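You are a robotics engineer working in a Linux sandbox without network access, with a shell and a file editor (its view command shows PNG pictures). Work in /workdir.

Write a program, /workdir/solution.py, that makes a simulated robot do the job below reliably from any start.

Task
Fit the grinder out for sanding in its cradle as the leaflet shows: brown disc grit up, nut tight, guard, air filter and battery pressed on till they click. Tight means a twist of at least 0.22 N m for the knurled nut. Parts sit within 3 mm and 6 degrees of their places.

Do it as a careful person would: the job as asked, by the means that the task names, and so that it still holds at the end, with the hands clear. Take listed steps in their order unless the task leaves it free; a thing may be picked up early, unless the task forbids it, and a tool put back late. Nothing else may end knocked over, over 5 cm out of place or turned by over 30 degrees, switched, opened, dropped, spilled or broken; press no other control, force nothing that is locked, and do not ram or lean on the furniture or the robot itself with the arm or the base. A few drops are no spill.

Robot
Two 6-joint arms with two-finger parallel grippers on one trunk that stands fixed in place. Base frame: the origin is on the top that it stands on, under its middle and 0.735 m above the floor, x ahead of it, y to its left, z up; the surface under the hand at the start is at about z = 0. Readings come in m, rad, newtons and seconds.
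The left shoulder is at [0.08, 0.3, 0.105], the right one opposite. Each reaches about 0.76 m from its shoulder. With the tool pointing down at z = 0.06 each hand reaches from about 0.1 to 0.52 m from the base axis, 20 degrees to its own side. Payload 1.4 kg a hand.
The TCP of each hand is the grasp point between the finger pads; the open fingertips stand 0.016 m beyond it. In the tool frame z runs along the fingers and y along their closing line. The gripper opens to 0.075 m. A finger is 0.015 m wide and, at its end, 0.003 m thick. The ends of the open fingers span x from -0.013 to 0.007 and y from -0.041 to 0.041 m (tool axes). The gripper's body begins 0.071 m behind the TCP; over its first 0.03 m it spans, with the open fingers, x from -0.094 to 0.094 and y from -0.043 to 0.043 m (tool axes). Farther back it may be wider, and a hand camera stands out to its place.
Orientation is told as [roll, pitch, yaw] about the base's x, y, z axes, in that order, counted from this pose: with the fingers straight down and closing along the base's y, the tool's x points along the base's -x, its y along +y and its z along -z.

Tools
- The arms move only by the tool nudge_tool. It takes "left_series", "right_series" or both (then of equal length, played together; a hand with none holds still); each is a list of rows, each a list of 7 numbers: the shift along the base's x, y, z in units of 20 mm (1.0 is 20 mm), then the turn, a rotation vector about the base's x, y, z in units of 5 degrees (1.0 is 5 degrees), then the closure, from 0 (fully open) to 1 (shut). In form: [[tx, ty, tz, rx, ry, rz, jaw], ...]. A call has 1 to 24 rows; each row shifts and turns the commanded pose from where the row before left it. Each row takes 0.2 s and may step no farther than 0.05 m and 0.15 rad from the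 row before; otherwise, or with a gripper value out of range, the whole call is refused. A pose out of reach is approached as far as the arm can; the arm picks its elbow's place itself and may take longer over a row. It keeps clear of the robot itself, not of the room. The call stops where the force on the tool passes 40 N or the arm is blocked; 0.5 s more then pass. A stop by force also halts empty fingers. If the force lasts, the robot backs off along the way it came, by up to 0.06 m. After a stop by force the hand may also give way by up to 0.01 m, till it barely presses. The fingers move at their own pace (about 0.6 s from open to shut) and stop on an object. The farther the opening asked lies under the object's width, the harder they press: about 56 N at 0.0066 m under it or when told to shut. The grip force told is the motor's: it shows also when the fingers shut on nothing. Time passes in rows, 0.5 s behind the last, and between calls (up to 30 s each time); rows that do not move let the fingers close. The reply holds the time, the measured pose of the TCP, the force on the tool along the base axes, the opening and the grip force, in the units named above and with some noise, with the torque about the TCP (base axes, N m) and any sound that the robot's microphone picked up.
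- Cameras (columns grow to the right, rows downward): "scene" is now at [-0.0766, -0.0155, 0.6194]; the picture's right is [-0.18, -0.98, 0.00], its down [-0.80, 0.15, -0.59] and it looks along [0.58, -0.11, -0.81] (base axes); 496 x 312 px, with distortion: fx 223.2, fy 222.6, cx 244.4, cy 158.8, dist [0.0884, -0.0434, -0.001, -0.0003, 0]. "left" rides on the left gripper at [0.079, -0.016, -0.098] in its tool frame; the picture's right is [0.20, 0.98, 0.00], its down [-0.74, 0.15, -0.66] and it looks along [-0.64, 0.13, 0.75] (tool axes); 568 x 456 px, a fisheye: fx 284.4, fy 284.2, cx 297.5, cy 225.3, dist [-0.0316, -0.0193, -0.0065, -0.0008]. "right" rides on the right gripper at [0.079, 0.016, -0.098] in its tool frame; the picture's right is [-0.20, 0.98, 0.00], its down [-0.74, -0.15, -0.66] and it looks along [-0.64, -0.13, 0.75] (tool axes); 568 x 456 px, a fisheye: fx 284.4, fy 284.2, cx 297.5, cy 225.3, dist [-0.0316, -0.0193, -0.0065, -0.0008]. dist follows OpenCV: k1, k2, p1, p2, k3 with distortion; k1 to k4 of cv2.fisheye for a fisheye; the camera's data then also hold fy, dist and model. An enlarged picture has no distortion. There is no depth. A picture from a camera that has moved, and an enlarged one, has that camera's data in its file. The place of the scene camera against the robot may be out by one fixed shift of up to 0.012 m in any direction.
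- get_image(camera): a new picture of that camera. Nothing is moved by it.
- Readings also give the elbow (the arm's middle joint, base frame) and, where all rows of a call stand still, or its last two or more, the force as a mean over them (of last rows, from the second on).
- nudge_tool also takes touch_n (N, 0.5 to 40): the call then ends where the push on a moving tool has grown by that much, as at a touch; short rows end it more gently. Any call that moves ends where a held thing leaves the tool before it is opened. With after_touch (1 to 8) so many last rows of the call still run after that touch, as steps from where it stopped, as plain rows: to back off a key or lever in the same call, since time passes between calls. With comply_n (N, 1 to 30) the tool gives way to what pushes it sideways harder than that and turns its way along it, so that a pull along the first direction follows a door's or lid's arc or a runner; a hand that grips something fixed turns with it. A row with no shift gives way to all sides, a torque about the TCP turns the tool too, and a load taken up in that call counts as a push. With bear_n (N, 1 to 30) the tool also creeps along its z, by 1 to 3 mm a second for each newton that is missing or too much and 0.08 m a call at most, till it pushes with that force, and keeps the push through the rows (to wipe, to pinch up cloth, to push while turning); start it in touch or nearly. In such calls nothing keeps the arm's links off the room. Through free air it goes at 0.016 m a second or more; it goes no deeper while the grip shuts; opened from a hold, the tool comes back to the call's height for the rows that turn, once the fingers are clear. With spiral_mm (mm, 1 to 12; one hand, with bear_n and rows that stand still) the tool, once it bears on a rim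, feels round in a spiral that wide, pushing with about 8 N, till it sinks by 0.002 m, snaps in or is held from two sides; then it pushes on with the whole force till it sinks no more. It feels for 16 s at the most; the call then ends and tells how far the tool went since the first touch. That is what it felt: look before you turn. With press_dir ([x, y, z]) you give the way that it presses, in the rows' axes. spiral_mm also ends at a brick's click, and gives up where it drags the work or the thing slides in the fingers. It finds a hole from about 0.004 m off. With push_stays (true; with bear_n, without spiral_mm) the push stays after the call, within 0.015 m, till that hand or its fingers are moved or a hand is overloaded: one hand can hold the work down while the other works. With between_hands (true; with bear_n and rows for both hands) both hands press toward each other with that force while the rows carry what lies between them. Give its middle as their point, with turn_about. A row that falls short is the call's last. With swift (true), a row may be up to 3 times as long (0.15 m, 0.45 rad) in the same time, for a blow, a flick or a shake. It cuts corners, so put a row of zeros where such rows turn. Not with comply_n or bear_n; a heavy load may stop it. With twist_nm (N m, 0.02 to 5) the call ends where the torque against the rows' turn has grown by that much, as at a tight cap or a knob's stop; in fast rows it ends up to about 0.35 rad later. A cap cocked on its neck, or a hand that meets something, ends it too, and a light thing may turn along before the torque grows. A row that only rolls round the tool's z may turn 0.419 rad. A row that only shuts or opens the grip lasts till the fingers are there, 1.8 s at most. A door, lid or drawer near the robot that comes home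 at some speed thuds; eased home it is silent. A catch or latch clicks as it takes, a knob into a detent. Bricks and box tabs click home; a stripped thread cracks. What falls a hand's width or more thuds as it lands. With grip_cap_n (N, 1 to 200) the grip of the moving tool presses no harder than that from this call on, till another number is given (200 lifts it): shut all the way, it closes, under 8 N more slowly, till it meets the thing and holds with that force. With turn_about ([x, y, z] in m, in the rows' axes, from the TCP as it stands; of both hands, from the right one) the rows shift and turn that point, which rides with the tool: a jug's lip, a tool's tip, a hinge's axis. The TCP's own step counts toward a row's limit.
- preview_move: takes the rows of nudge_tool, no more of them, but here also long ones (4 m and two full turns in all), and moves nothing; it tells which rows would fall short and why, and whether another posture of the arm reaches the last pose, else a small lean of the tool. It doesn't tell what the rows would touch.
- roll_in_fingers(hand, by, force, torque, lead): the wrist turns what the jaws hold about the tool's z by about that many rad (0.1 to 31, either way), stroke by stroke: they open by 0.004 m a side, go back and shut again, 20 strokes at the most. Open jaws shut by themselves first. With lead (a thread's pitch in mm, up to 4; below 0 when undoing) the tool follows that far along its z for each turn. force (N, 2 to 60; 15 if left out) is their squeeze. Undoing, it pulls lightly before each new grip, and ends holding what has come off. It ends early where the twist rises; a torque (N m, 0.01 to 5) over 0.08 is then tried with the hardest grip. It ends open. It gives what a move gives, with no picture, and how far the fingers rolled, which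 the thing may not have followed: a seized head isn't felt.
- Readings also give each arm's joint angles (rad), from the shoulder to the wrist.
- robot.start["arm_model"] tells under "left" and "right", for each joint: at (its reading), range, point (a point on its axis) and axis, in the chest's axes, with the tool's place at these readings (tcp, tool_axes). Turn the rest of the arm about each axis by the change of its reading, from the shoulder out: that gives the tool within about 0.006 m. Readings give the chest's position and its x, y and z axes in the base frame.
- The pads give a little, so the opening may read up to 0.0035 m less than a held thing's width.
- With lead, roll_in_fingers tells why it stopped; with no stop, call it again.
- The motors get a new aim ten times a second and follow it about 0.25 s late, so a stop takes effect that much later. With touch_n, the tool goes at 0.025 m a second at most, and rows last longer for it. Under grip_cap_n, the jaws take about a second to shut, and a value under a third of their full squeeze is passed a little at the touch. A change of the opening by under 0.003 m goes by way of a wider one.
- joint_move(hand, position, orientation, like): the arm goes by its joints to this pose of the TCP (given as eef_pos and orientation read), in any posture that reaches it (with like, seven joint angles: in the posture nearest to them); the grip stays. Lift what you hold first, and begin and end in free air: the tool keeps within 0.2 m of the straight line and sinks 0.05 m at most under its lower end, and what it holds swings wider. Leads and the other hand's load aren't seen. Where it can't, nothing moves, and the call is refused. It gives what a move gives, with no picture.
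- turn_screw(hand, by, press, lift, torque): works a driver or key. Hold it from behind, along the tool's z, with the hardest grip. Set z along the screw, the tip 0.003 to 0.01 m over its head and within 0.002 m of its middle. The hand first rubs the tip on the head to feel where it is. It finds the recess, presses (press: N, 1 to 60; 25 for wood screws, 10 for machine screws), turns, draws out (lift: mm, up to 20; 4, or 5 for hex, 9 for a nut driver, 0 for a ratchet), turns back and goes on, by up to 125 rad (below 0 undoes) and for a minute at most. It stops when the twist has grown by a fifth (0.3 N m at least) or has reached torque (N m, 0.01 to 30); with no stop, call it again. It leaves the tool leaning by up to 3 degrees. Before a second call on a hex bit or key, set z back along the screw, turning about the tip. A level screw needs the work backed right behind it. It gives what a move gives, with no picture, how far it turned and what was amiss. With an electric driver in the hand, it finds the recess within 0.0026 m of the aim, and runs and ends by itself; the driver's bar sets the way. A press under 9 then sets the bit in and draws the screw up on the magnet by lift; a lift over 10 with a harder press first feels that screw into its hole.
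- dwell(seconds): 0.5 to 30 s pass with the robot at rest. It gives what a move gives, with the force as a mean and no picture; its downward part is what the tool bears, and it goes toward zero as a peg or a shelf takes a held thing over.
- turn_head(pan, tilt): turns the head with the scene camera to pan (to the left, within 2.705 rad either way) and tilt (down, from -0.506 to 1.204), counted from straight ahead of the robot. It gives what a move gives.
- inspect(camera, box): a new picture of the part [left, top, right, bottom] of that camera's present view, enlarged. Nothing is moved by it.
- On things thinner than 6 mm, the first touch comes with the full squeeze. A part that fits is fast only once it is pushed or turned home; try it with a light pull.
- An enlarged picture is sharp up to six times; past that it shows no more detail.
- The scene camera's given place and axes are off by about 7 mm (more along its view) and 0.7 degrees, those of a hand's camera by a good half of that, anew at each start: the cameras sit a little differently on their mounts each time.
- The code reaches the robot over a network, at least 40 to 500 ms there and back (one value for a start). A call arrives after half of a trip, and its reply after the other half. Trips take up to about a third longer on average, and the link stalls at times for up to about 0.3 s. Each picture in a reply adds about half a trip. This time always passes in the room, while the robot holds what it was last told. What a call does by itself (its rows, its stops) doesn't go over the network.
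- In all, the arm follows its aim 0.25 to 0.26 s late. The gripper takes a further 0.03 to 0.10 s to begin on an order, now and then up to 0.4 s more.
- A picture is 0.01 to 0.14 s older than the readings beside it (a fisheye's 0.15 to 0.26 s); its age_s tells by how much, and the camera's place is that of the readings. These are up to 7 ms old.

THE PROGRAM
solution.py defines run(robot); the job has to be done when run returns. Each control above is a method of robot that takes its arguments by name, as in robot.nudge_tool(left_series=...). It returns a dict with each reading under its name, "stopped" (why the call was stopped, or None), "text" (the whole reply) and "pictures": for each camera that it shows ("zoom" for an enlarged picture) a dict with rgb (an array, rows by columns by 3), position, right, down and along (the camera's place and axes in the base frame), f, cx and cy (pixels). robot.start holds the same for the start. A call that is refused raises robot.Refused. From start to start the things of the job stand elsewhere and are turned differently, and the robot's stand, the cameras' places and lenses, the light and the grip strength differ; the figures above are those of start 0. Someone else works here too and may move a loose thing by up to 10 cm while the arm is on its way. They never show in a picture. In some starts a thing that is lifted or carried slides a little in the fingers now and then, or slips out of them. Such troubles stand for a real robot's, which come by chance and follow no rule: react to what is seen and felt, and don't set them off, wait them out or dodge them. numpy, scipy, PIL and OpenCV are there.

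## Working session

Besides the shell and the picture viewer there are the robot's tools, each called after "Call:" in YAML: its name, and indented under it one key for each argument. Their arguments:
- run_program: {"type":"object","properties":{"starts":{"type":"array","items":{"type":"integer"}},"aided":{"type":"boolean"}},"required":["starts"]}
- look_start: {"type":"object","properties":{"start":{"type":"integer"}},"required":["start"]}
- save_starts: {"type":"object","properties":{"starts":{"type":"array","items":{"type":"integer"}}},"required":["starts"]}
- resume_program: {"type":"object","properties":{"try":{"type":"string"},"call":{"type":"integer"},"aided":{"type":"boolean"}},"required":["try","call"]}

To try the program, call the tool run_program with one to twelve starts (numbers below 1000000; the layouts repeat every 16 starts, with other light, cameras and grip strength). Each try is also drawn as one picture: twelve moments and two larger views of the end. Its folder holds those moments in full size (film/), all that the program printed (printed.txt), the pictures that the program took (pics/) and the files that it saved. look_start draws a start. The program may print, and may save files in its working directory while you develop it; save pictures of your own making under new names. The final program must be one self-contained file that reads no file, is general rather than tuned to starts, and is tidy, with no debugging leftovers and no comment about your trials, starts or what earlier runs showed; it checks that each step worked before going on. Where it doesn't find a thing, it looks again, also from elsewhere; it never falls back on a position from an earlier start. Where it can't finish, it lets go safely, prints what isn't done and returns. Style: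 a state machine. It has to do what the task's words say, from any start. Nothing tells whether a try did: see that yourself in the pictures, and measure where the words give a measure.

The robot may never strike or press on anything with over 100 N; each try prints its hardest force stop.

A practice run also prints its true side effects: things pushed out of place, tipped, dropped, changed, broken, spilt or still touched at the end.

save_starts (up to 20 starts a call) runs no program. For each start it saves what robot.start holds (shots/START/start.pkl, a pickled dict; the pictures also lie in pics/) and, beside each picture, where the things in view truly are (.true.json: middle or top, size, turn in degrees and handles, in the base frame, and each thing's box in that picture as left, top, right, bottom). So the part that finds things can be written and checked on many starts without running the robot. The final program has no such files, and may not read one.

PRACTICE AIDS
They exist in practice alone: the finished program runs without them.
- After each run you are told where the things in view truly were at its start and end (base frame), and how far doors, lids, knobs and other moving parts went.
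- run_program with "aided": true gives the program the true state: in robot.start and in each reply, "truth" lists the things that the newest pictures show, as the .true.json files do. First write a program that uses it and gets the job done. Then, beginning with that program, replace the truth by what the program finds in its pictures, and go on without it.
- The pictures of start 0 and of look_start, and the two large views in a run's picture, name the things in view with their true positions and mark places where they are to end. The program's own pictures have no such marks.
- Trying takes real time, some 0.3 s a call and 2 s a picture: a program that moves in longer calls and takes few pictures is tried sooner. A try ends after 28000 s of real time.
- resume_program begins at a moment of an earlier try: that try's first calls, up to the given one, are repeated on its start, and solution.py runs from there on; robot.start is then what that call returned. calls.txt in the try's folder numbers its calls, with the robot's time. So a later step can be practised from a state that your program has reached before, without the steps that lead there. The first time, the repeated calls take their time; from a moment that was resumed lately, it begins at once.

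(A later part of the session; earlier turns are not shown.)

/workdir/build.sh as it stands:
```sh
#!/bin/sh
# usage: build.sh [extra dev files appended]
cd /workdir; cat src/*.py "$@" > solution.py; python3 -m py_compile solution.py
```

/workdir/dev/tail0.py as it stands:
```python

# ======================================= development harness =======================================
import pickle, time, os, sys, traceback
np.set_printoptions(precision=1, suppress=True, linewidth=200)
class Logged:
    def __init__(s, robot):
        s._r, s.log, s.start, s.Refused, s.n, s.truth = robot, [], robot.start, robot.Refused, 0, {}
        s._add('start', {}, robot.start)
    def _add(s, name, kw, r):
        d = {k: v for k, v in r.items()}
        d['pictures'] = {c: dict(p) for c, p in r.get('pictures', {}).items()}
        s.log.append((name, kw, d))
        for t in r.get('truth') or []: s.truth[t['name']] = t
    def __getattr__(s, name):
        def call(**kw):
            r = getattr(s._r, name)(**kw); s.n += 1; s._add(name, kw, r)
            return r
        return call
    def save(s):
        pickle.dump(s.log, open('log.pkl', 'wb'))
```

```bash
cd /workdir; cat src/80_parts.py; cat go.py; cat dev/tail.py
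```

```text
# ---------------------------------------------------------------------------------------------------------------------
# The parts: how they can be held, where they belong, and the choice among the holds
# ---------------------------------------------------------------------------------------------------------------------

SPINDLE_TOP = 0.164
HOVER = 0.055
TILTS = (-30, -15, 0, 10, 18, 25, 32, 39, 46)
GOOD_TAKE = 0.3
HOOK_DEPTH = 0.003
AMPLE_SPACE = 0.055
NUT_GRIP_HEIGHT = 0.1595
STROKE_STEP, STROKE_STEPS = 5, 36


@dataclass
class Grip:
    """The tool's pose in a thing's frame as the jaws begin to close (tool) and once it is lifted (held)."""
    tool: np.ndarray
    held: np.ndarray
    width: float
    opening: float
    cost: float


def side_grip(at, heading, tilt, width, opening, cost=0.0):
    """Upright fingers whose lowest corners flank the point at; mm and degrees."""
    t = tilt * DEG
    behind, above = 1.5 + 0.13 * tilt, 16 * np.cos(t) + 5.5 * abs(np.sin(t))
    tool = shift(*np.array(at) * MM) @ turn(2, heading * DEG) @ shift(-behind * MM, 0, above * MM) @ pointing(0, t)
    return Grip(tool, tool, width * MM, opening * MM, cost + abs(tilt - 25) / 400)


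def ring_grips(width):
    return [side_grip((0, 0, 0), 0, tilt, width, width + 16) for tilt in TILTS]


def hooks(top):
    """Shut fingers with a corner of their tips in a ring's hole."""
    grips = []
    for tilt, lean in product(range(-42, 55, 6), range(-20, 21, 10)):
        tool = shift(z=top * MM - HOOK_DEPTH) @ turn(2, 0.3 * lean * DEG) @ turn(0, lean * DEG) @ side_grip((0, 0, 0), 0, tilt, 0, 0).tool
        grips.append(Grip(tool, tool, 0, 0, 0.1 * (abs(tilt) < 12) + abs(lean) / 200))
    return grips


def guard_grips():
    return [side_grip(57 * circle(1, at, at)[0] + 32 * EZ, at + across, tilt, 2, 24)
            for at, across, tilt in product(range(-72, 73, 18), (-90, 90), TILTS[2:])]


def battery_grips():
    return ([side_grip((4, 0, 74), heading, tilt, 62.6, 75) for heading, tilt in product((0, 180), TILTS)]
            + [side_grip((5.5, 0, 83), heading, tilt, 44.1, 58, 0.1) for heading, tilt in product((-90, 90), TILTS)])


def rim_grips(height, thickness):
    """One finger over a disc's rim and one under it. Near the table the hand has to dip, and the disc dips with it."""
    grips = []
    for dip, slant, roll in product((0, 16, 24, 32, 40, 48), range(-60, 61, 15), (-90, 90)):
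        pinch = shift(-0.042, 0, height * MM) @ turn(2, slant * DEG)
        tool, held = (pinch @ pointing(0, (90 - angle) * DEG, roll * DEG) @ shift(z=-0.009) for angle in (dip, 0))
        grips.append(Grip(tool, held, thickness * MM, (thickness + 16 + dip * 0.4) * MM, dip / 80))
    return grips


@dataclass
class Part:
    """seat: its place on the grinder. entry, release: the heights there at which it first touches and is let go.
    It is fitted with one of the grips; spare grips and hooks only serve to carry or drag it to a better place."""
    title: str
    seat: tuple
    entry: float
    release: float
    grips: list
    spare_grips: list = ()
    hooks: list = ()
    clicks: bool = False
    lean: float = 0.0

    def at(self, height):
        return shift(*self.seat[:2], height)

    @property
    def clear(self):
        """The height from which on it can move sideways."""
        return self.entry if self.seat[0] else SPINDLE_TOP


PARTS = {
    "guard": Part("guard", (0, 0, 0.1049), 0.1217, 0.105, guard_grips(), clicks=True),
    "flange": Part("steel flange", (0, 0, 0.1258), SPINDLE_TOP, 0.128, ring_grips(38), hooks=hooks(7.6)),
    "pad": Part("backing pad", (0, 0, 0.1338), SPINDLE_TOP, 0.135, rim_grips(14, 7.5)),
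    "disc": Part("brown disc", (0, 0, 0.1519), SPINDLE_TOP, 0.158, rim_grips(0.5, 1), lean=7 * DEG),
    "nut": Part("knurled nut", (0, 0, 0.153), 0.1665, 0.161, ring_grips(40), hooks=hooks(14)),
    "filter": Part("air filter", (0.152, 0, 0.0583), 0.0987, 0.059, [side_grip((0, 0, 25), 0, t, 56.8, 75) for t in TILTS],
                   [side_grip((0, 0, 34), 90, t, 41.8, 60, 0.1) for t in TILTS], clicks=True),
    "battery": Part("battery", (0.2404, 0, 0.028), 0.0981, 0.029, battery_grips(), clicks=True),
}


@dataclass
class Take:
    """A hand's way to a thing: the grip, with the thing's frame spun by one of its symmetries, and the way in."""
    side: str
    grip: Grip
    spin: np.ndarray
    way: np.ndarray
    score: float
    direct: bool
    slide: np.ndarray = None

    def tool(self, T, back=0.0):
        return T @ self.spin @ shift(*-back * self.way) @ self.grip.tool

    def way_in(self, T):
        return [self.tool(T, back * HOVER) for back in (0, 0.25, 0.55, 1)]

    def slid(self, T, k):
        """The tool at a step of a drag; each step is a twist about the hole."""
        hole = shift(*T[:2, 3], HOOK_DEPTH)
        return hole @ from_twist(self.slide[k]) @ inverse(hole) @ self.tool(T)


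def spins_of(name):
    count = KINDS[name].symmetry or 24
    return turn(2, np.arange(count) * 2 * np.pi / count)


def raised(heights):
    return np.array([shift(z=height) for height in heights])


def freed(width):
    return min(width + 0.005, FULL_GAP)


def room_at(points, obstacles):
    return np.min([shape.distance(carry(inverse(T), points), 1.0) for shape, T in obstacles], 0)


class Chooser:
    def __init__(self, world, planner):
        self.world, self.planner, self.random = world, planner, np.random.default_rng(0)

    @staticmethod
    def stretch(side, T):
        """An arm that reaches far is a less exact one."""
        return max(0.0, norm(T[:2, 3] - base_of(side)[:2]) - 0.42)

    def put_ease(self, name, side, held, width, places, heights):
        """For each of the places, how easily this hold lowers the part through the heights and lets go at the first."""
        poses = raised(heights) @ places[:, None] @ held
        tools = np.concatenate([poses[:, :1], poses, poses[:, :1] @ shift(z=-0.03)], 1)
        gaps = [freed(width), *[width] * len(heights), freed(width)]
        return self.planner.ease(side, tools, gaps, self.planner.obstacles((name,)))

    def seat_ease(self, name, side, held, width):
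        """The same for each spin of the part on its seat."""
        part = PARTS[name]
        places = self.world.pose("grinder") @ part.at(0) @ spins_of(name) @ turn(1, part.lean)
        return self.put_ease(name, side, held, width, places, (part.release, (part.release + part.clear) / 2, part.clear + 0.008))

    def seating_grips(self, name):
        """The sides and grips with which the part can be fitted, and how easily."""
        holds = {grip.held.tobytes(): grip for grip in PARTS[name].grips}
        ease = {(side, key): self.seat_ease(name, side, grip.held, grip.width).max()
                for side in SIDES for key, grip in holds.items()}
        options = [(side, grip, ease[side, grip.held.tobytes()]) for side in SIDES for grip in PARTS[name].grips]
        return [option for option in options if option[2] > 0.05]

    def takes(self, name, T, options, direct):
        """The ways to take the part from pose T with these sides and grips, the best first."""
        obstacles, takes = self.planner.obstacles((name,)), []
        if any(grip.opening for _, grip, _ in options):
            obstacles.append((KINDS[name].shape, T))
        for side in SIDES:
            some = [Take(side, grip, spin, way, score, direct) for hand, grip, score in options if hand == side
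                    for spin in spins_of(name) for way in (grip.tool[:3, 2], -EZ)[:1 if KINDS[name].level else 2]]
            if not some:
                continue
            tools, gaps = np.array([take.way_in(T) for take in some]), [[take.grip.opening] for take in some]
            for take, ease in zip(some, self.planner.ease(side, tools, gaps, obstacles)):
                if ease > 0:
                    take.score = min(ease, take.score) + 0.1 * (ease + take.score) - take.grip.cost - self.stretch(side, T)
                    takes.append(take)
        return sorted(takes, key=lambda take: -take.score)

    def drags(self, name):
        """Ways to draw a ring along the table to where there is more room. They grow step by step, and the best go on."""
        T, obstacles, random = self.world.pose(name), self.planner.obstacles((name,)), self.random
        column = T[:3, 3] + np.outer((0.005, 0.04, 0.065, 0.09), EZ)
        least, drags = min(room_at(column, obstacles)[0], 0.023) - 0.002, []
        hooked = self.takes(name, T, [(side, hook, 1) for side in SIDES for hook in PARTS[name].hooks], False)
        front = [replace(take, slide=np.zeros((2, 6))) for take in hooked[:60]]
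        while front and len(front[0].slide) < 22:
            grown, cells, odds = [], {}, np.exp([4 * take.score for take in front])
            for take in random.choice(front, 400, p=odds / odds.sum()):
                step = take.slide[-1] - take.slide[-2] + random.normal(0, (0.003, 0.003, 0, 0.02, 0.02, 0.025))
                step = np.r_[0.009 * unit(step[:3]), 0.8 * step[3:]]
                grown.append(replace(take, slide=np.vstack([take.slide, take.slide[-1] + step])))
            for side in SIDES:
                some = [take for take in grown if take.side == side]
                if not some:
                    continue
                ends, tools = np.array([take.slide[-1] for take in some]), np.array([take.slid(T, -1) for take in some])
                rooms, eases = room_at(column + ends[:, None, :3], obstacles), self.planner.ease(side, tools[:, None], 0, obstacles)
                for take, end, room, ease in zip(some, ends, rooms, eases):
                    if ease > 0 and room[0] > least and norm(end[3:]) < 0.45:
                        take.score = min(take.score, ease - take.grip.cost) - 0.02 * (1 - ease)
                        cells.setdefault((side, *(end[:2] // 0.015)), []).append((take.score + 0.3 * ease, take))
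                        if room.min() > 0.8 * AMPLE_SPACE:
                            cost = max(0, 1 - room.min() / AMPLE_SPACE) + norm(end[:2]) + norm(end[3:]) / 5
                            drags.append(replace(take, score=take.score + 0.1 * (ease - 1) - cost))
            front = [take for cell in cells.values() for _, take in sorted(cell, key=lambda pair: -pair[0])[:3]]
        return sorted(drags, key=lambda take: -take.score)[:12]

    def best_takes(self, name, may_shift):
        """Ways that lead straight to the seat; where those are poor, ways to move the part to a better place first."""
        part, T = PARTS[name], self.world.pose(name)
        takes = self.takes(name, T, self.seating_grips(name), True)
        if not takes or (takes[0].score < GOOD_TAKE and may_shift):
            takes += self.takes(name, T, [(side, grip, 0.6) for side in SIDES for grip in (*part.grips, *part.spare_grips)], False)
        if part.hooks and (not takes or (max(take.score for take in takes) < GOOD_TAKE and may_shift)):
            takes += self.drags(name)
        return sorted(takes, key=lambda take: -take.score - 0.1 * take.direct)

    def stroke(self):
        """The side, the grip and the falling angles about the spindle that give the nut its longest easy turn."""
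        angles, obstacles, options = -np.arange(0, 720, STROKE_STEP) * DEG, self.planner.obstacles(("nut", "disc", "pad")), []
        places = self.world.pose("grinder") @ turn(2, angles[:len(angles) // 2, None]) @ raised((NUT_GRIP_HEIGHT, SPINDLE_TOP))
        for side, grip in product(SIDES, PARTS["nut"].grips):
            easy = np.tile(self.planner.ease(side, places @ grip.tool, grip.opening, obstacles) > 0.2, 2)
            for run in np.split(np.arange(len(easy)), np.flatnonzero(~easy)):
                run = run[1:STROKE_STEPS]
                options.append((len(run) / STROKE_STEPS - 4 * grip.cost - 2 * self.stretch(side, places[0, 0]), side, grip, run))
        _, side, grip, run = max((option for option in options if len(option[3]) > 8), key=lambda option: option[0])
        return side, grip, angles[run]

    def resting_place(self, name, side, held, width):
        """A free place on the table to which this hold can bring the part, and from which it is easy to fit."""
        shape, obstacles = KINDS[name].shape, self.planner.obstacles((name,))
        spots = np.array(lattice(np.arange(0.14, 0.46, 0.04), np.arange(-0.4, 0.25, 0.04), [0.02]))
        room = room_at(spots, obstacles) - norm(shape.skin[:, :2], axis=1).max()
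        appeal = np.minimum(room, 0.09) - 0.15 * norm(spots[:, :2] - (0.26, -0.12), axis=1)
        options, best = sorted(self.seating_grips(name), key=lambda option: option[1].cost - option[2])[:24], (-9, None)
        spots, appeal = spots[room > 0.02], appeal[room > 0.02]
        for _ in range(min(5, len(spots))):
            spot = spots[appeal.argmax()]
            appeal -= 0.05 * (norm(spots - spot, axis=1) < 0.09)
            places = shift(*spot[:2]) @ turn(2, np.arange(0, 360, 20) * DEG)
            eases = self.put_ease(name, side, held, width, places, (0, 0.025, HOVER))
            for k in np.argsort(-eases)[:len(places) if KINDS[name].symmetry else 1]:
                if eases[k] > max(best[0], 0):
                    takes = self.takes(name, places[k], options, True)
                    best = max(best, (min(eases[k], takes[0].score if takes else -1), places[k]), key=lambda pair: pair[0])
            if best[0] > 0.7:
                break
        return best[1]


#!/usr/bin/env python3
"""go.py [-r run call] [-c 'python code appended'] [-f file]: builds the development solution.py"""
import sys,glob,base64,subprocess
a=sys.argv[1:]; extra=''
while a:
    if a[0]=='-r':
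        d=glob.glob(f'/workdir/runs/{a[1]}*')[0]; f=f'{d}/cp/{int(a[2]):03d}.gz'; extra+=f"\nDEV['resume']={base64.b64encode(open(f,'rb').read())!r}\n"; print(d); a=a[3:]
    elif a[0]=='-c': extra+='\n'+a[1]+'\n'; a=a[2:]
    elif a[0]=='-f': extra+='\n'+open(a[1]).read(); a=a[2:]
open('/tmp/extra.py','w').write(extra); subprocess.run('/workdir/build.sh dev/tail0.py dev/tail.py /tmp/extra.py',shell=True)
TN={'guard':'black guard','flange':'steel flange','nut':'knurled nut','pad':'red backing pad','disc':'brown sanding disc','blue disc':'blue sanding disc','filter':'orange air filter','battery':'battery pack','grinder':'cordless grinder'}
DEV={'stop':None,'resume':None,'only':None,'script':None}
_J=[None,None]; _T0=time.time()
def say(*a): print(f"[{_J[1].n:3d} {time.time()-_T0:4.0f}s]",*a,flush=True)
def _overlay(W,pic,name,q):
    if not hasattr(pic,'im'): pic.im=pic.rgb.copy(); pic.n=_J[1].n; pic.k=0
    T=W.relative(name,pic.camera+' camera')[0]
    u=pic.edges_of(W.shape(name),T,W.hider(W.eye(pic.camera),(name,),pic.camera))[0]
    for p in u: cv2.circle(pic.im,tuple(int(round(v*16)) for v in p),10,(0,255,0) if q>=FAIR_FIT else (255,0,255),-1,cv2.LINE_AA,4)
    pic.k+=1; cv2.putText(pic.im,f"{pic.n} {name} {q:.2f}",(3,13*pic.k),0,0.45,(255,255,0),1)
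    os.makedirs('ov',exist_ok=True); cv2.imwrite(f"ov/{pic.n:03d}.jpg",pic.im[...,::-1])
def _wrap_fit(m):
    f0=getattr(World,m)
    def f(W,pic,name,*a,**k):
        if W is not _J[0].world: return f0(W,pic,name,*a,**k)
        c=pic.camera+' camera'; before=W.relative(name,c)[0]; fit=f0(W,pic,name,*a,**k); d=to_twist(inverse(before)@W.relative(name,c)[0])
        say(f"    {m} {pic.camera} {name} q{fit.quality:.2f} n{fit.count} d",d[:3]*1000,d[3:]/DEG); _overlay(W,pic,name,fit.quality)
        return fit
    setattr(World,m,f)
for _m in('observe','track'): _wrap_fit(_m)
def status():
    J,R=_J; o=''
    if J.to_do and J.name in J.world.shapes and 'grinder' in J.world.shapes:
        T,H=J.world.relative(J.name,'grinder'); sd=np.sqrt(np.diag(H@J.world.covariance@H.T))
        if norm(J.off_seat()[:2])<0.03: o+=f" off {J.off_seat()*1000} sd {sd[:3]*1000} lean {lean_of(T)/DEG:.1f} yaw {yaw_of(T)/DEG:.1f}"
    if J.to_do:
        t=R.truth.get(TN[J.name])
        if t: o+=f" TRUE {np.array(t['centre'])*1000} z{t['foot_top_z'][0]*1000:.0f} tilt {t['tilt']} yaw {t['yaw']}"
    return o+f" gap {J.world.gap[J.side]*1000:.1f} F {np.array(J.arms.reply[J.side+'_force'])}"
def _wrap(cls,m,show):
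    f0=getattr(cls,m)
    def f(s,*a,**k):
        r=f0(s,*a,**k); show(s,a,k,r); return r
    f.__name__=m
    setattr(cls,m,f)
_wrap(Job,'look_at_seat',lambda s,a,k,r: say('  seat',status()))
_wrap(Job,'verify',lambda s,a,k,r: say('  verified'))
def _played(s,a,k,r):
    txt=[l for l in s.reply['text'].split('\n') if not l.startswith(('left_','right_','clock','chest','head','left joints','right joints'))]
    if r or txt: say('  PLAY',r,txt)
_wrap(Arms,'play',_played)
def checkpoint(state):
    J,R=_J; W=J.world; os.makedirs('cp',exist_ok=True)
    take=J.take and dict(vars(J.take),grip=vars(J.take.grip))
    d=dict(state=state,world={k:v for k,v in vars(W).items() if k!='shapes'},shapes=list(W.shapes),leaf=W.shapes['leaflet'].high[1]*2000 if 'leaflet' in W.shapes else 0,
      arms={k:v for k,v in vars(J.arms).items() if k not in('robot','world','reply')},unseen=J.eyes.unseen,lens={c:dict(rgb=np.zeros_like(p.rgb),f=p.focal[0],fy=p.focal[1],cx=p.centre[0],cy=p.centre[1],model=p.model,dist=p.dist) for c,p in J.eyes.lens.items()},
      job={k:v for k,v in vars(J).items() if k not in('world','arms','eyes','planner','chooser','take')},take=take,n=R.n,truth=R.truth)
    import gzip; pickle.dump(d,gzip.open(f'cp/{R.n:03d}.gz','wb'))
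def restore(blob):
    import gzip,base64
    J,R=_J; d=pickle.loads(gzip.decompress(base64.b64decode(blob))); W=J.world; W.__dict__.update(d['world'])
    W.shapes={n:KINDS[n].shape if n in KINDS else cradle_shape() if n=='cradle' else leaflet_shape(d['leaf']) if n=='leaflet' else stand_shape() for n in d['shapes']}
    J.arms.__dict__.update(d['arms']); J.eyes.unseen=d['unseen']; J.eyes.lens={c:Picture(c,p) for c,p in d['lens'].items()}
    J.__dict__.update(d['job']); R.n=d['n']; R.truth=d['truth']
    if d['take']: J.take=Take(**dict(d['take'],grip=Grip(**d['take']['grip'])))
    return d['state']
def run(robot):
    R=Logged(robot); 
    if DEV['resume']:
        class A0: start=dict(robot.start)
        if 'left_eef_pos' not in robot.start: R.start=dict({s+k:v for s in SIDES for k,v in(('_eef_pos',[.4,0,.1]),('_orientation',[0,0,0]),('_finger_gap',0.07),('_force',[0,0,0]))},text='')
    J=Job(R); _J[:]=J,R
    if DEV['only']: J.to_do=list(DEV['only'])
    state=getattr(J,restore(DEV['resume'])) if DEV['resume'] else J.survey
    try:
        if DEV['script']: state=DEV['script'](J,state)
        while state:
            checkpoint(state.__name__)
            say('==',state.__name__,J.to_do[:1],J.side,status() if J.to_do else '')
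            if DEV['stop'] and DEV['stop'](J,state.__name__): break
            try: state=state()
            except Setback as e: say('SETBACK',e); state=J.recover(e)
    finally: R.save()
_wrap(Job,'is_on_seat',lambda s,a,k,r: say('  on_seat',a,r,status()))
_wrap(Job,'turn_nut',lambda s,a,k,r: say(f"  twist {r:.2f} raw {s.arms.reply[s.side+'_wrist_torque'][2]:.2f} hand",(inverse(s.world.pose('grinder'))@s.world.pose(s.side)@inverse(s.take.grip.tool))[:3,3]*1000,status()))
_wrap(Job,'close_in',lambda s,a,k,r: say('  take',s.side,'direct' if s.take.direct else 'shift',f'{s.take.score:.2f} miss',(inverse(s.take.tool(s.world.pose(s.name)))@s.world.pose(s.side))[:3,3]*1000))
```

```bash
cd /workdir; cat src/70_eyes.py src/30_vision.py
```

```text
# ---------------------------------------------------------------------------------------------------------------------
# Looking
# ---------------------------------------------------------------------------------------------------------------------

CELL = 0.006
TABLE = np.stack(np.meshgrid(np.arange(0.0, 0.66, CELL), np.arange(-0.72, 0.66, CELL), [0.0], indexing="ij"), -1)[:, :, 0]
BENCH = (TABLE[..., 0] > 0.11) | (np.abs(np.abs(TABLE[..., 1]) - 0.3) > 0.11)
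WORK_AREA = BENCH & (np.abs(TABLE[..., 0] - 0.32) < 0.26) & (np.abs(TABLE[..., 1] + 0.05) < 0.6)
STAND_TOP = 0.06
LEAFLET_WIDTH = 0.44
FAIR_FIND, SURE_FIND = 0.83, 0.95
TILE = np.array([180, 113])


@dataclass
class Kind:
    shape: Shape
    level: float = 0.0
    symmetry: int = 1

    @property
    def yaws(self):
        return np.arange(0, 360 / self.symmetry, 10) * DEG if self.symmetry else np.zeros(1)


# In the order in which they are sought: what is found masks the places that it hides. Symmetry 0 means round.
KINDS = {
    "grinder": Kind(grinder_shape()),
    "pad": Kind(pad_shape(), STAND_TOP, 0),
    "blue disc": Kind(disc_shape("blue"), STAND_TOP, 0),
    "disc": Kind(disc_shape("brown"), STAND_TOP, 0),
    "battery": Kind(battery_shape()),
    "guard": Kind(guard_shape()),
    "filter": Kind(filter_shape(), symmetry=2),
    "nut": Kind(nut_shape(), symmetry=0),
    "flange": Kind(flange_shape(), symmetry=0),
}


class Eyes:
    def __init__(self, robot, world):
        self.robot, self.world = robot, world
        self.lens = {}
        self.unseen = WORK_AREA.copy()

    def mount_hand_camera(self, side, reply):
        """Takes the camera's given place on the hand and corrects it by a picture of the fingers."""
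        data = reply["pictures"][side]
        self.lens[side] = Picture(side, data)
        mount = inverse(tool_reading(reply, side)) @ camera_pose(data)
        self.world.put(side + " camera", mount, spread((2.5, 2.5, 6), 0.3), side)
        self.world.observe(self.lens[side], side)

    def mount_scene_camera(self):
        self.robot.turn_head(pan=0.0, tilt=0.95)
        data = self.robot.get_image(camera="scene")["pictures"]["scene"]
        self.lens["scene"] = Picture("scene", data)
        self.world.put("scene camera", camera_pose(data), spread((6, 6, 12), 0.6))

    def whole(self, camera):
        return Picture(camera, self.robot.get_image(camera=camera)["pictures"][camera])

    def enlarged(self, camera, box):
        return Picture(camera, self.robot.inspect(camera=camera, box=[int(v) for v in box])["pictures"]["zoom"])

    def close_up(self, camera, points):
        """A picture of these points of the room, enlarged where that can be done."""
        lens, X = self.lens[camera], carry(inverse(self.world.eye(camera)), points)
        u = lens.project(X[lens.shows(X)])
        if len(u) < 0.3 * len(X):
            return self.whole(camera)
        middle, half = (u.min(0) + u.max(0)) / 2, np.ptp(u, axis=0) / 2
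        if camera == "scene":
            half = max(*((half + 5) / lens.size), 1 / 12) * lens.size
            return self.enlarged(camera, np.r_[np.maximum(middle - half, 0), np.minimum(middle + half, lens.size)])
        half = max(half.max() + 14, 48)
        corners = np.clip(middle + half * np.array(lattice((-1, 1), (-1, 1))), 0, lens.size)
        if norm(corners - lens.centre, axis=1).max() > 0.97 * lens.focal[0]:
            return self.whole(camera)
        return self.enlarged(camera, np.r_[corners[0], corners[-1]])

    def points_of(self, name):
        return carry(self.world.pose(name), self.world.shapes[name].skin)

    def share_in_view(self, camera, points, but=()):
        view = self.world.eye(camera)
        X = carry(inverse(view), points)
        return np.mean(self.lens[camera].shows(X) & ~self.world.hider(view, but, camera)(X))

    def in_view(self, picture, points):
        view = self.world.eye(picture.camera)
        X = carry(inverse(view), points.reshape(-1, 3))
        shown = picture.shows(X)
        shown[shown] = ~self.world.hider(view, own=picture.camera)(X[shown])
        if picture.camera in SIDES:
            shown &= X[:, 1] < 0.25 * X[:, 2]
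        return X.reshape(points.shape), shown.reshape(points.shape[:-1])

    def scene_survey(self):
        """A sharp picture of those parts of the table that are unseen so far and now in the scene camera's view."""
        lens = self.lens["scene"]
        X, shown = self.in_view(lens, TABLE[self.unseen])
        if shown.sum() < 60:
            return None
        u = lens.project(X[shown])
        low, high = np.maximum(u.min(0) - (15, 35), 0), np.minimum(u.max(0) + 15, lens.size)
        counts = np.maximum(1, np.ceil((high - low - 8) / (TILE - 8))).astype(int)
        corners = [np.minimum(corner, lens.size - TILE)
                   for corner in product(*(np.linspace(a, b, n) for a, b, n in zip(low, high - TILE, counts)))]
        wanted = [corner for corner in corners if ((u > corner) & (u < corner + TILE + 15)).all(1).sum() > 10]
        return Picture.joined([self.enlarged("scene", np.r_[corner, corner + TILE]) for corner in wanted or corners])

    def viewpoints(self, planner, points):
        """Sides and arm postures from which a hand's camera shows these points, the most telling first."""
        cells, views = points[::len(points) // 200 + 1], []
        for side, target in product(SIDES, cells[::len(cells) // 6 + 1]):
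            tools = np.array([shift(*target) @ pointing(heading * DEG, tilt * DEG) @ shift(0.02, 0, -back)
                              for heading in range(0, 360, 30) for tilt, back in ((10, 0.15), (25, 0.18), (40, 0.21))])
            Q = joint_angles(side, tools)
            for q in Q[planner.clearance(side, Q, FULL_GAP, planner.obstacles()) > 0.02]:
                twin = self.world.copy()
                twin.joints[side] = q - twin.joint_error(side)
                X, shown = Eyes(None, twin).in_view(self.lens[side], cells)
                views.append(((shown & self.sharp(self.lens[side], X)).mean(), side, q))
        return [(side, q) for share, side, q in sorted(views, key=lambda view: -view[0]) if share > 0]

    @staticmethod
    def sharp(picture, X):
        return norm(X, axis=-1) < 0.0016 * picture.focal[0]

    def search(self, picture, names):
        """Looks for these things all over the picture and adds those that it finds to the world."""
        X, shown = self.in_view(picture, TABLE[::3, ::3])
        if not shown.any():
            return
        colours = picture.colour_layers(X[shown])
        if "leaflet" not in self.world.shapes and picture.camera == "scene":
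            self.find_leaflet(picture, colours["white"])
        for name in names:
            self.find(picture, colours, name)
        X, shown = self.in_view(picture, TABLE + 0.006 * EZ)
        self.unseen &= cv2.erode((shown & self.sharp(picture, X)).astype(np.uint8), np.ones((3, 3))) == 0
        self.drop_taken_cells()

    def lose(self, name):
        """The thing is not where it was thought to be: its surroundings count as unseen again."""
        self.unseen = WORK_AREA & (norm((TABLE - self.world.pose(name)[:3, 3])[..., :2], axis=2) < 0.13)
        self.world.forget(name)

    def drop_taken_cells(self):
        """No part can have its middle right next to another thing's foot."""
        for name, shape in self.world.shapes.items():
            cells = carry(inverse(self.world.pose(name)), TABLE[self.unseen] + 0.005 * EZ)
            self.unseen[self.unseen] = shape.distance(cells, 0.02) > 0.012

    def find_leaflet(self, picture, white):
        """Its foot is the near edge of the large white patches at the back of the table."""
        X, shown = self.in_view(picture, TABLE)
        mask = (picture.value_at(white, picture.project(X)) > 0.5) & shown & (TABLE[..., 0] > 0.4)
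        _, labels, sizes, _ = cv2.connectedComponentsWithStats(mask.astype(np.uint8))
        mask &= sizes[labels, cv2.CC_STAT_AREA] > 80
        columns = np.flatnonzero(mask.any(0))
        if len(columns) < 30:
            return
        edge = TABLE[mask.argmax(0)[columns], columns]
        yaw = min(np.arange(-20, 21) * DEG, key=lambda a: np.median(
            np.abs((depth := edge @ turn(2, a)[:3, 0]) - np.percentile(depth, 30))))
        depth, across = (edge @ turn(2, yaw)[:3, :2]).T
        front = np.percentile(depth, 30)
        across = across[np.abs(depth - front) < 0.03]
        foot = turn(2, yaw) @ shift(front - CELL, (across.min() + across.max()) / 2)
        width = LEAFLET_WIDTH + abs(LEAFLET_WIDTH - np.ptp(across))
        self.world.add("leaflet", leaflet_shape(width / MM + 15), foot, spread(0.1, 0.1))

    def spots(self, picture, colours, kind):
        """The places at which the thing's colour patches, at its best yaw, stand out most."""
        shares = np.ones((len(kind.yaws), *TABLE.shape[:2]), np.float32)
        for colour, points in kind.shape.patches:
            share, heights = np.zeros_like(shares), (points[:, 2] / 0.015).round()
            for points_there in (points[heights == height] for height in set(heights)):
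                X, shown = self.in_view(picture, TABLE + (kind.level + points_there[:, 2].mean()) * EZ)
                layer = picture.value_at(colours[colour], picture.project(X)) * (shown & BENCH)
                layer = np.pad(cv2.GaussianBlur(layer, (0, 0), 0.7), 40)
                for k, yaw in enumerate(kind.yaws):
                    for i, j in 40 + (carry(turn(2, yaw), points_there)[:, :2] / CELL).round().astype(int):
                        share[k] += layer[i:i + len(TABLE), j:j + TABLE.shape[1]] / len(points)
            shares *= (share + 0.05) ** (1 / len(kind.shape.patches))
        share = shares.max(0)
        share -= cv2.GaussianBlur(share, (0, 0), 1.2 * min(kind.shape.reach, 0.06) / CELL)
        peaks = np.argwhere((share == cv2.dilate(share, np.ones((7, 7)))) & (share > 0.1))
        return [TABLE[i, j] for i, j in sorted(peaks, key=lambda peak: -share[tuple(peak)])[:4 if kind.symmetry else 15]]

    @staticmethod
    def colour_shares(picture, colours, shape, T, hidden, steps):
        """For each colour patch of a shape at pose T in the camera's frame and each shift, the share that shows."""
        shares = []
        for colour, patch in shape.patches:
            patch = patch[~hidden(carry(T, patch))]
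            X = carry(T, patch + steps[:, None])
            shares.append(picture.value_at(colours[colour], picture.project(X)).sum(1) / max(1, len(patch)))
        return np.array(shares)

    def lays(self, picture, colours, kind, spot):
        """The few poses near a spot that best explain colours and edges."""
        view = self.world.eye(picture.camera)
        hidden = self.world.hider(view, own=picture.camera)
        steps = np.array(lattice(*[np.linspace(-0.014, 0.014, 15)] * 2, [0.0]))
        scores, poses = np.zeros(len(kind.yaws)), [None] * len(kind.yaws)
        for k, yaw in enumerate(kind.yaws):
            T = shift(*spot[:2], kind.level) @ turn(2, yaw)
            u, normals, rates = picture.edges_of(kind.shape, inverse(view) @ T, hidden, most=120)
            if len(u) < 25:
                continue
            blur = 2.5 if 0.002 * norm(rates[:, :, :2], axis=1).mean() < 5 else 4.0
            edges = picture.edge_match(u + np.einsum("nai,ki->kna", rates[:, :, :3], steps), normals, blur)
            shares = self.colour_shares(picture, colours, kind.shape, inverse(view) @ T, hidden, steps)
            score = np.where(shares[0] > 0.3, edges + 0.3 * shares[0] + 0.15 * shares[1:].sum(0), 0)
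            scores[k], poses[k] = score.max(), T @ shift(*steps[score.argmax()])
        peaks = (scores >= np.max([np.roll(scores, k) for k in (-2, -1, 1, 2)], 0)) & (scores > 0.75 * scores.max())
        return [poses[k] for k in np.argsort(-scores) if peaks[k]][:3]

    def rate(self, picture, colours, name, T):
        """How well the thing fits the picture from this pose on; zero if it does not."""
        world, shape = self.world.copy(), KINDS[name].shape
        world.put_seen(picture.camera, name, shape, T)
        fit = world.observe(picture, name)
        T = world.relative(name, picture.camera + " camera")[0]
        whole = picture.edges_of(shape, T, lambda X: np.zeros(len(X), bool))[0]
        hidden = world.hider(world.eye(picture.camera), (name,), picture.camera)
        shares = self.colour_shares(picture, colours, shape, T, hidden, np.zeros((1, 3)))[:, 0]
        if fit.quality < GOOD_FIT or fit.count < 0.45 * len(whole) or shares[0] < 0.3:
            return 0.0
        return fit.quality + 0.3 * shares.mean()

    def find(self, picture, colours, name):
        world, kind, best = self.world, KINDS[name], (0.0, None)
        world.forget(name)
        for spot in self.spots(picture, colours, kind):
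            if best[0] < SURE_FIND:
                rated = [(self.rate(picture, colours, name, T), T) for T in self.lays(picture, colours, kind, spot)]
                best = max([best, *rated], key=lambda pair: pair[0])
        if best[0] < FAIR_FIND:
            return
        world.put_seen(picture.camera, name, kind.shape, best[1])
        world.observe(picture, name)
        if name == "grinder":
            world.loosen(name, spread((0, 0, 0.2), (0.7, 0.2, 0)))
            world.add("cradle", cradle_shape(), np.eye(4), spread((6, 1.5, 0.3), (0.5, 0.3, 0.6)), name)
            world.observe(picture, "cradle")
            world.attach("cradle", None)
        elif kind.level:
            world.add(name + " stand", stand_shape(), shift(z=-kind.level), spread((1, 1, 0.1), 0.1), name)
            world.attach(name + " stand", None)


# ---------------------------------------------------------------------------------------------------------------------
# Pictures, and fitting shapes to them
# ---------------------------------------------------------------------------------------------------------------------

# Middle and spread of each colour against the table's, in log(red / green), log(blue / green) and log(brightness).
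COLOURS = {
    "dark": ((-0.14, 0.4, -0.95), (0.16, 0.3, 0.4)),
    "purple": ((-0.01, 0.73, -0.45), (0.12, 0.15, 0.45)),
    "grey": ((0.0, 0.21, -0.1), (0.22, 0.12, 0.45)),
    "gold": ((0.17, -0.85, -0.5), (0.14, 0.33, 0.5)),
    "orange": ((0.43, -0.38, -0.17), (0.12, 0.22, 0.45)),
    "red": ((1.0, 0.34, -0.1), (0.28, 0.18, 0.45)),
    "brown": ((0.2, 0.08, -0.09), (0.07, 0.09, 0.35)),
    "blue": ((-0.45, 0.61, 0.1), (0.14, 0.17, 0.45)),
    "white": ((-0.17, 0.28, 0.5), (0.09, 0.11, 0.28)),
}


def camera_pose(data):
    axes = Rotation.from_matrix(np.array([data["right"], data["down"], data["along"]]).T)
    return pose(data["position"], axes.as_matrix())


class Picture:
    """A camera's picture and its lens. Points are given in the camera's frame."""

    def __init__(self, camera, data):
        self.camera, self.rgb, self.model, self.dist = camera, data["rgb"], data.get("model"), data.get("dist")
        self.focal, self.centre = np.array([data["f"], data.get("fy", data["f"])]), np.array([data["cx"], data["cy"]])
        self.size = np.array(self.rgb.shape[1::-1])
        self.log = np.log(cv2.GaussianBlur(self.rgb.astype(np.float32), (0, 0), 0.8) + 25)
        self.covered = np.ones(self.rgb.shape[:2], bool)
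        self._directed = None

    @classmethod
    def joined(cls, tiles):
        """One picture out of enlarged ones from the same camera pose."""
        focal = np.mean([tile.focal[0] for tile in tiles])
        low = np.min([-tile.centre / tile.focal for tile in tiles], 0) * focal
        high = np.max([(tile.size - tile.centre) / tile.focal for tile in tiles], 0) * focal
        size = tuple((high - low).astype(int))
        rgb, covered = np.zeros((*size[::-1], 3), np.uint8), np.zeros(size[::-1], bool)
        for tile in tiles:
            scale = focal / tile.focal
            warp = np.c_[np.diag(scale), -low - scale * tile.centre]
            inside = cv2.warpAffine(np.full(tile.rgb.shape[:2], 255, np.uint8), warp, size) == 255
            rgb[inside] = cv2.warpAffine(tile.rgb, warp, size, flags=cv2.INTER_CUBIC)[inside]
            covered |= inside
        whole = cls(tiles[0].camera, {"rgb": rgb, "f": focal, "cx": -low[0], "cy": -low[1]})
        whole.covered = cv2.erode(covered.astype(np.uint8), np.ones((7, 7))) > 0
        return whole

    def project(self, X):
        side, k = X[..., :2], self.dist
        if self.model == "fisheye":
            angle = np.minimum(np.arctan2(norm(side, axis=-1), X[..., 2]), 1.3)[..., None]
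            side = unit(side) * angle * np.polyval([*k[3::-1], 1], angle ** 2)
        else:
            side = side / np.maximum(X[..., 2:], MM)
        if self.model == "radial":
            r2 = np.minimum((side ** 2).sum(-1, keepdims=True), 2.2)
            skew = np.array([k[3], k[2]])
            side = side * (np.polyval([k[4], k[1], k[0], 1], r2) + 2 * (side @ skew)[..., None]) + skew * r2
        return side * self.focal + self.centre

    def value_at(self, layer, u):
        u = np.clip(u + 0.5, 0, self.size - 1).astype(int)
        return layer[..., u[..., 1], u[..., 0]]

    def shows(self, X):
        u = self.project(X)
        return ((u > 3) & (u < self.size - 4)).all(-1) & (unit(X)[..., 2] > 0.47) & self.value_at(self.covered, u)

    def edges_of(self, shape, T, hidden, most=2000):
        """The visible edge samples of a shape at pose T: pixels, pixel normals, and the pixels' rates by its twist."""
        eye = inverse(T)[:3, 3]
        X, normal, facing, outline = shape.contour(eye)
        k = np.flatnonzero(facing & self.shows(carry(T, X)))
        k = k[::len(k) // (2 * most) + 1]
        k = k[~shape.hides(eye, X[k] + 0.0004 * normal[k] * outline[k, None])]
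        k = k[~hidden(carry(T, X[k]))]
        u = self.project(carry(T, X[k]))
        rate = np.stack([(self.project(carry(T, X[k] + 1e-5 * axis)) - u) / 1e-5 for axis in np.eye(3)], 2)
        along = unit(np.einsum("nij,nj->ni", rate, shape.direction[k]))
        return u, along[:, ::-1] * (-1, 1), np.concatenate([rate, np.cross(X[k, None], rate)], 2)

    def edge_layers(self, blur):
        """For eight directions, how much more edge there is near each pixel than in its surroundings."""
        if self._directed is None:
            gx, gy = cv2.Sobel(self.log, cv2.CV_32F, 1, 0) / 4, cv2.Sobel(self.log, cv2.CV_32F, 0, 1) / 4
            xx, xy, yy = (5 * (a * b).mean(2) - 4 * a.mean(2) * b.mean(2) for a, b in ((gx, gx), (gx, gy), (gy, gy)))
            strength, angle = (xx + yy) / (xx + yy + 0.01), 0.5 * np.arctan2(2 * xy, xx - yy)
            self._directed = {0: [strength * np.cos(angle - k * np.pi / 8) ** 12 for k in range(8)]}
        if blur not in self._directed:
            layers = (np.sqrt(cv2.GaussianBlur(a, (0, 0), blur) * blur / 2 + 0.01) for a in self._directed[0])
            self._directed[blur] = np.array([a - 0.8 * cv2.blur(a, (int(6 * blur + 9),) * 2) for a in layers])
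        return self._directed[blur]

    def edge_match(self, U, normals, blur):
        """How well each of the sets of edge pixels U lies on edges of the right direction."""
        direction = np.round(np.arctan2(normals[:, 1], normals[:, 0]) / np.pi * 8).astype(int) % 8
        U = np.clip(U + 0.5, 0, self.size - 1).astype(int)
        return self.edge_layers(blur)[direction, U[..., 1], U[..., 0]].mean(-1)

    def edges_across(self, u, normals, reach):
        """The offsets and weights of the four strongest edges along each normal."""
        steps, along = np.arange(-reach - 2, reach + 3)[:, None], normals[:, None, ::-1] * (-1, 1)
        grids = [(u[:, None] + steps * normals[:, None] + k * along).astype(np.float32) for k in range(-2, 3)]
        profile = np.mean([cv2.remap(self.log, grid, None, cv2.INTER_LINEAR, borderMode=cv2.BORDER_REPLICATE)
                           for grid in grids], 0)
        slope = profile[:, 2:] - profile[:, :-2]
        strength = np.sqrt((slope ** 2).mean(2) + 4 * slope.var(2))
        before, here, after = strength[:, :-2], strength[:, 1:-1], strength[:, 2:]
        peaks = np.where((here >= before) & (here > after), here, 0)
        best = np.arange(len(u))[:, None], np.argsort(-peaks, 1)[:, :4]
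        fine = 0.5 * (before - after)[best] / np.minimum((before - 2 * here + after)[best], -1e-9)
        peaks = peaks[best]
        weights = peaks ** 2 / (peaks ** 2 + 0.06 ** 2) * np.sqrt(peaks / (peaks[:, :1] + 1e-9))
        return best[1] - reach + np.clip(fine, -1, 1), weights

    def tints(self):
        log = np.log(cv2.GaussianBlur(self.rgb.astype(np.float32), (0, 0), 1.0) + 8)
        return np.dstack([log[..., 0] - log[..., 1], log[..., 2] - log[..., 1], log.mean(2)])

    def colour_layers(self, table):
        """For each colour, how well each pixel has it; the points given lie on the bare table."""
        tints = self.tints()
        tints -= np.median(self.value_at(np.moveaxis(tints, 2, 0), self.project(table)), 1)
        return {name: np.exp(-0.125 * (((tints - np.float32(middle)) / np.float32(spread)) ** 2).sum(2) ** 2)
                for name, (middle, spread) in COLOURS.items()}


def pixel_spread(rates, covariance):
    return np.sqrt(np.einsum("nai,ij,naj->n", rates, covariance, rates).mean() / 2)


def rough_fit(picture, u, normals, rates, covariance):
    """Cross-entropy search for the twist that lays the edges best on the picture."""
    random = np.random.default_rng(0)
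    some = random.permutation(len(u))[:300]
    u, normals, rates = u[some], normals[some], rates[some]
    prior, mean = np.linalg.inv(covariance), np.zeros(6)
    for count in (2000, 600, 600, 600, 600):
        blur = min((1.5, 2.5, 4.0, 7.0), key=lambda b: abs(b - pixel_spread(rates, covariance) / 4))
        twists = np.vstack([mean, random.multivariate_normal(mean, covariance, count, method="eigh")])
        scores = picture.edge_match(u + np.einsum("nai,ki->kna", rates, twists), normals, blur)
        best = twists[np.argsort(0.002 * (twists @ prior * twists).sum(1) - scores)[:30]]
        mean, covariance = best[:8].mean(0), np.cov(best.T) + 0.15 * covariance
    return best[0]


@dataclass
class Fit:
    """What a picture tells about a twist, in information form; quality is the share of the edges that were found."""
    quality: float = 0.0
    count: int = 0
    information: np.ndarray = None
    pull: np.ndarray = None


def fit_edges(picture, shape, T, covariance, hidden):
    """Fits the shape, expected at pose T in the camera's frame with this covariance of its twist."""
    twist, prior, fit = np.zeros(6), np.linalg.inv(covariance), Fit()
    u, normals, rates = picture.edges_of(shape, T, hidden)
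    if len(u) < 15:
        return fit
    if pixel_spread(rates, covariance) > 2.0:
        twist = rough_fit(picture, u, normals, rates, covariance)
    for widening in (4.0, 2.0, 1.0):
        u, normals, rates = picture.edges_of(shape, T @ from_twist(twist), hidden)
        if len(u) < 15:
            return Fit()
        per_mm = norm(rates[:, :, :3], axis=(1, 2)) * MM / np.sqrt(2)
        blur, error = np.maximum(0.7, 0.17 * per_mm), np.hypot(0.35, 0.22 * per_mm)
        offsets, weights = picture.edges_across(u, normals, int(2 * widening * np.median(blur)) + 2)
        J = np.einsum("na,nai->ni", normals, rates)
        offsets = offsets + (J @ twist)[:, None]
        for narrowing in (1.4, 1.2, 1.0, 1.0):
            likely = weights * np.exp(-0.5 * ((offsets - (J @ twist)[:, None]).T / (blur * widening * narrowing)).T ** 2)
            found = likely.sum(1) / (likely.sum(1) + 0.15)
            target = (likely * offsets).sum(1) / (likely.sum(1) + 1e-12)
            # Neighbouring samples share their errors, so a whole fit counts only as a few independent ones.
            weight = found / error ** 2 * min(0.3, (40 if widening > 1 else 16) / (found.sum() + 1e-9))
            fit = Fit(found.mean(), len(u), J.T @ (J * weight[:, None]), J.T @ (weight * target))
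            twist = np.linalg.solve(prior + fit.information, fit.pull)
    return fit
```

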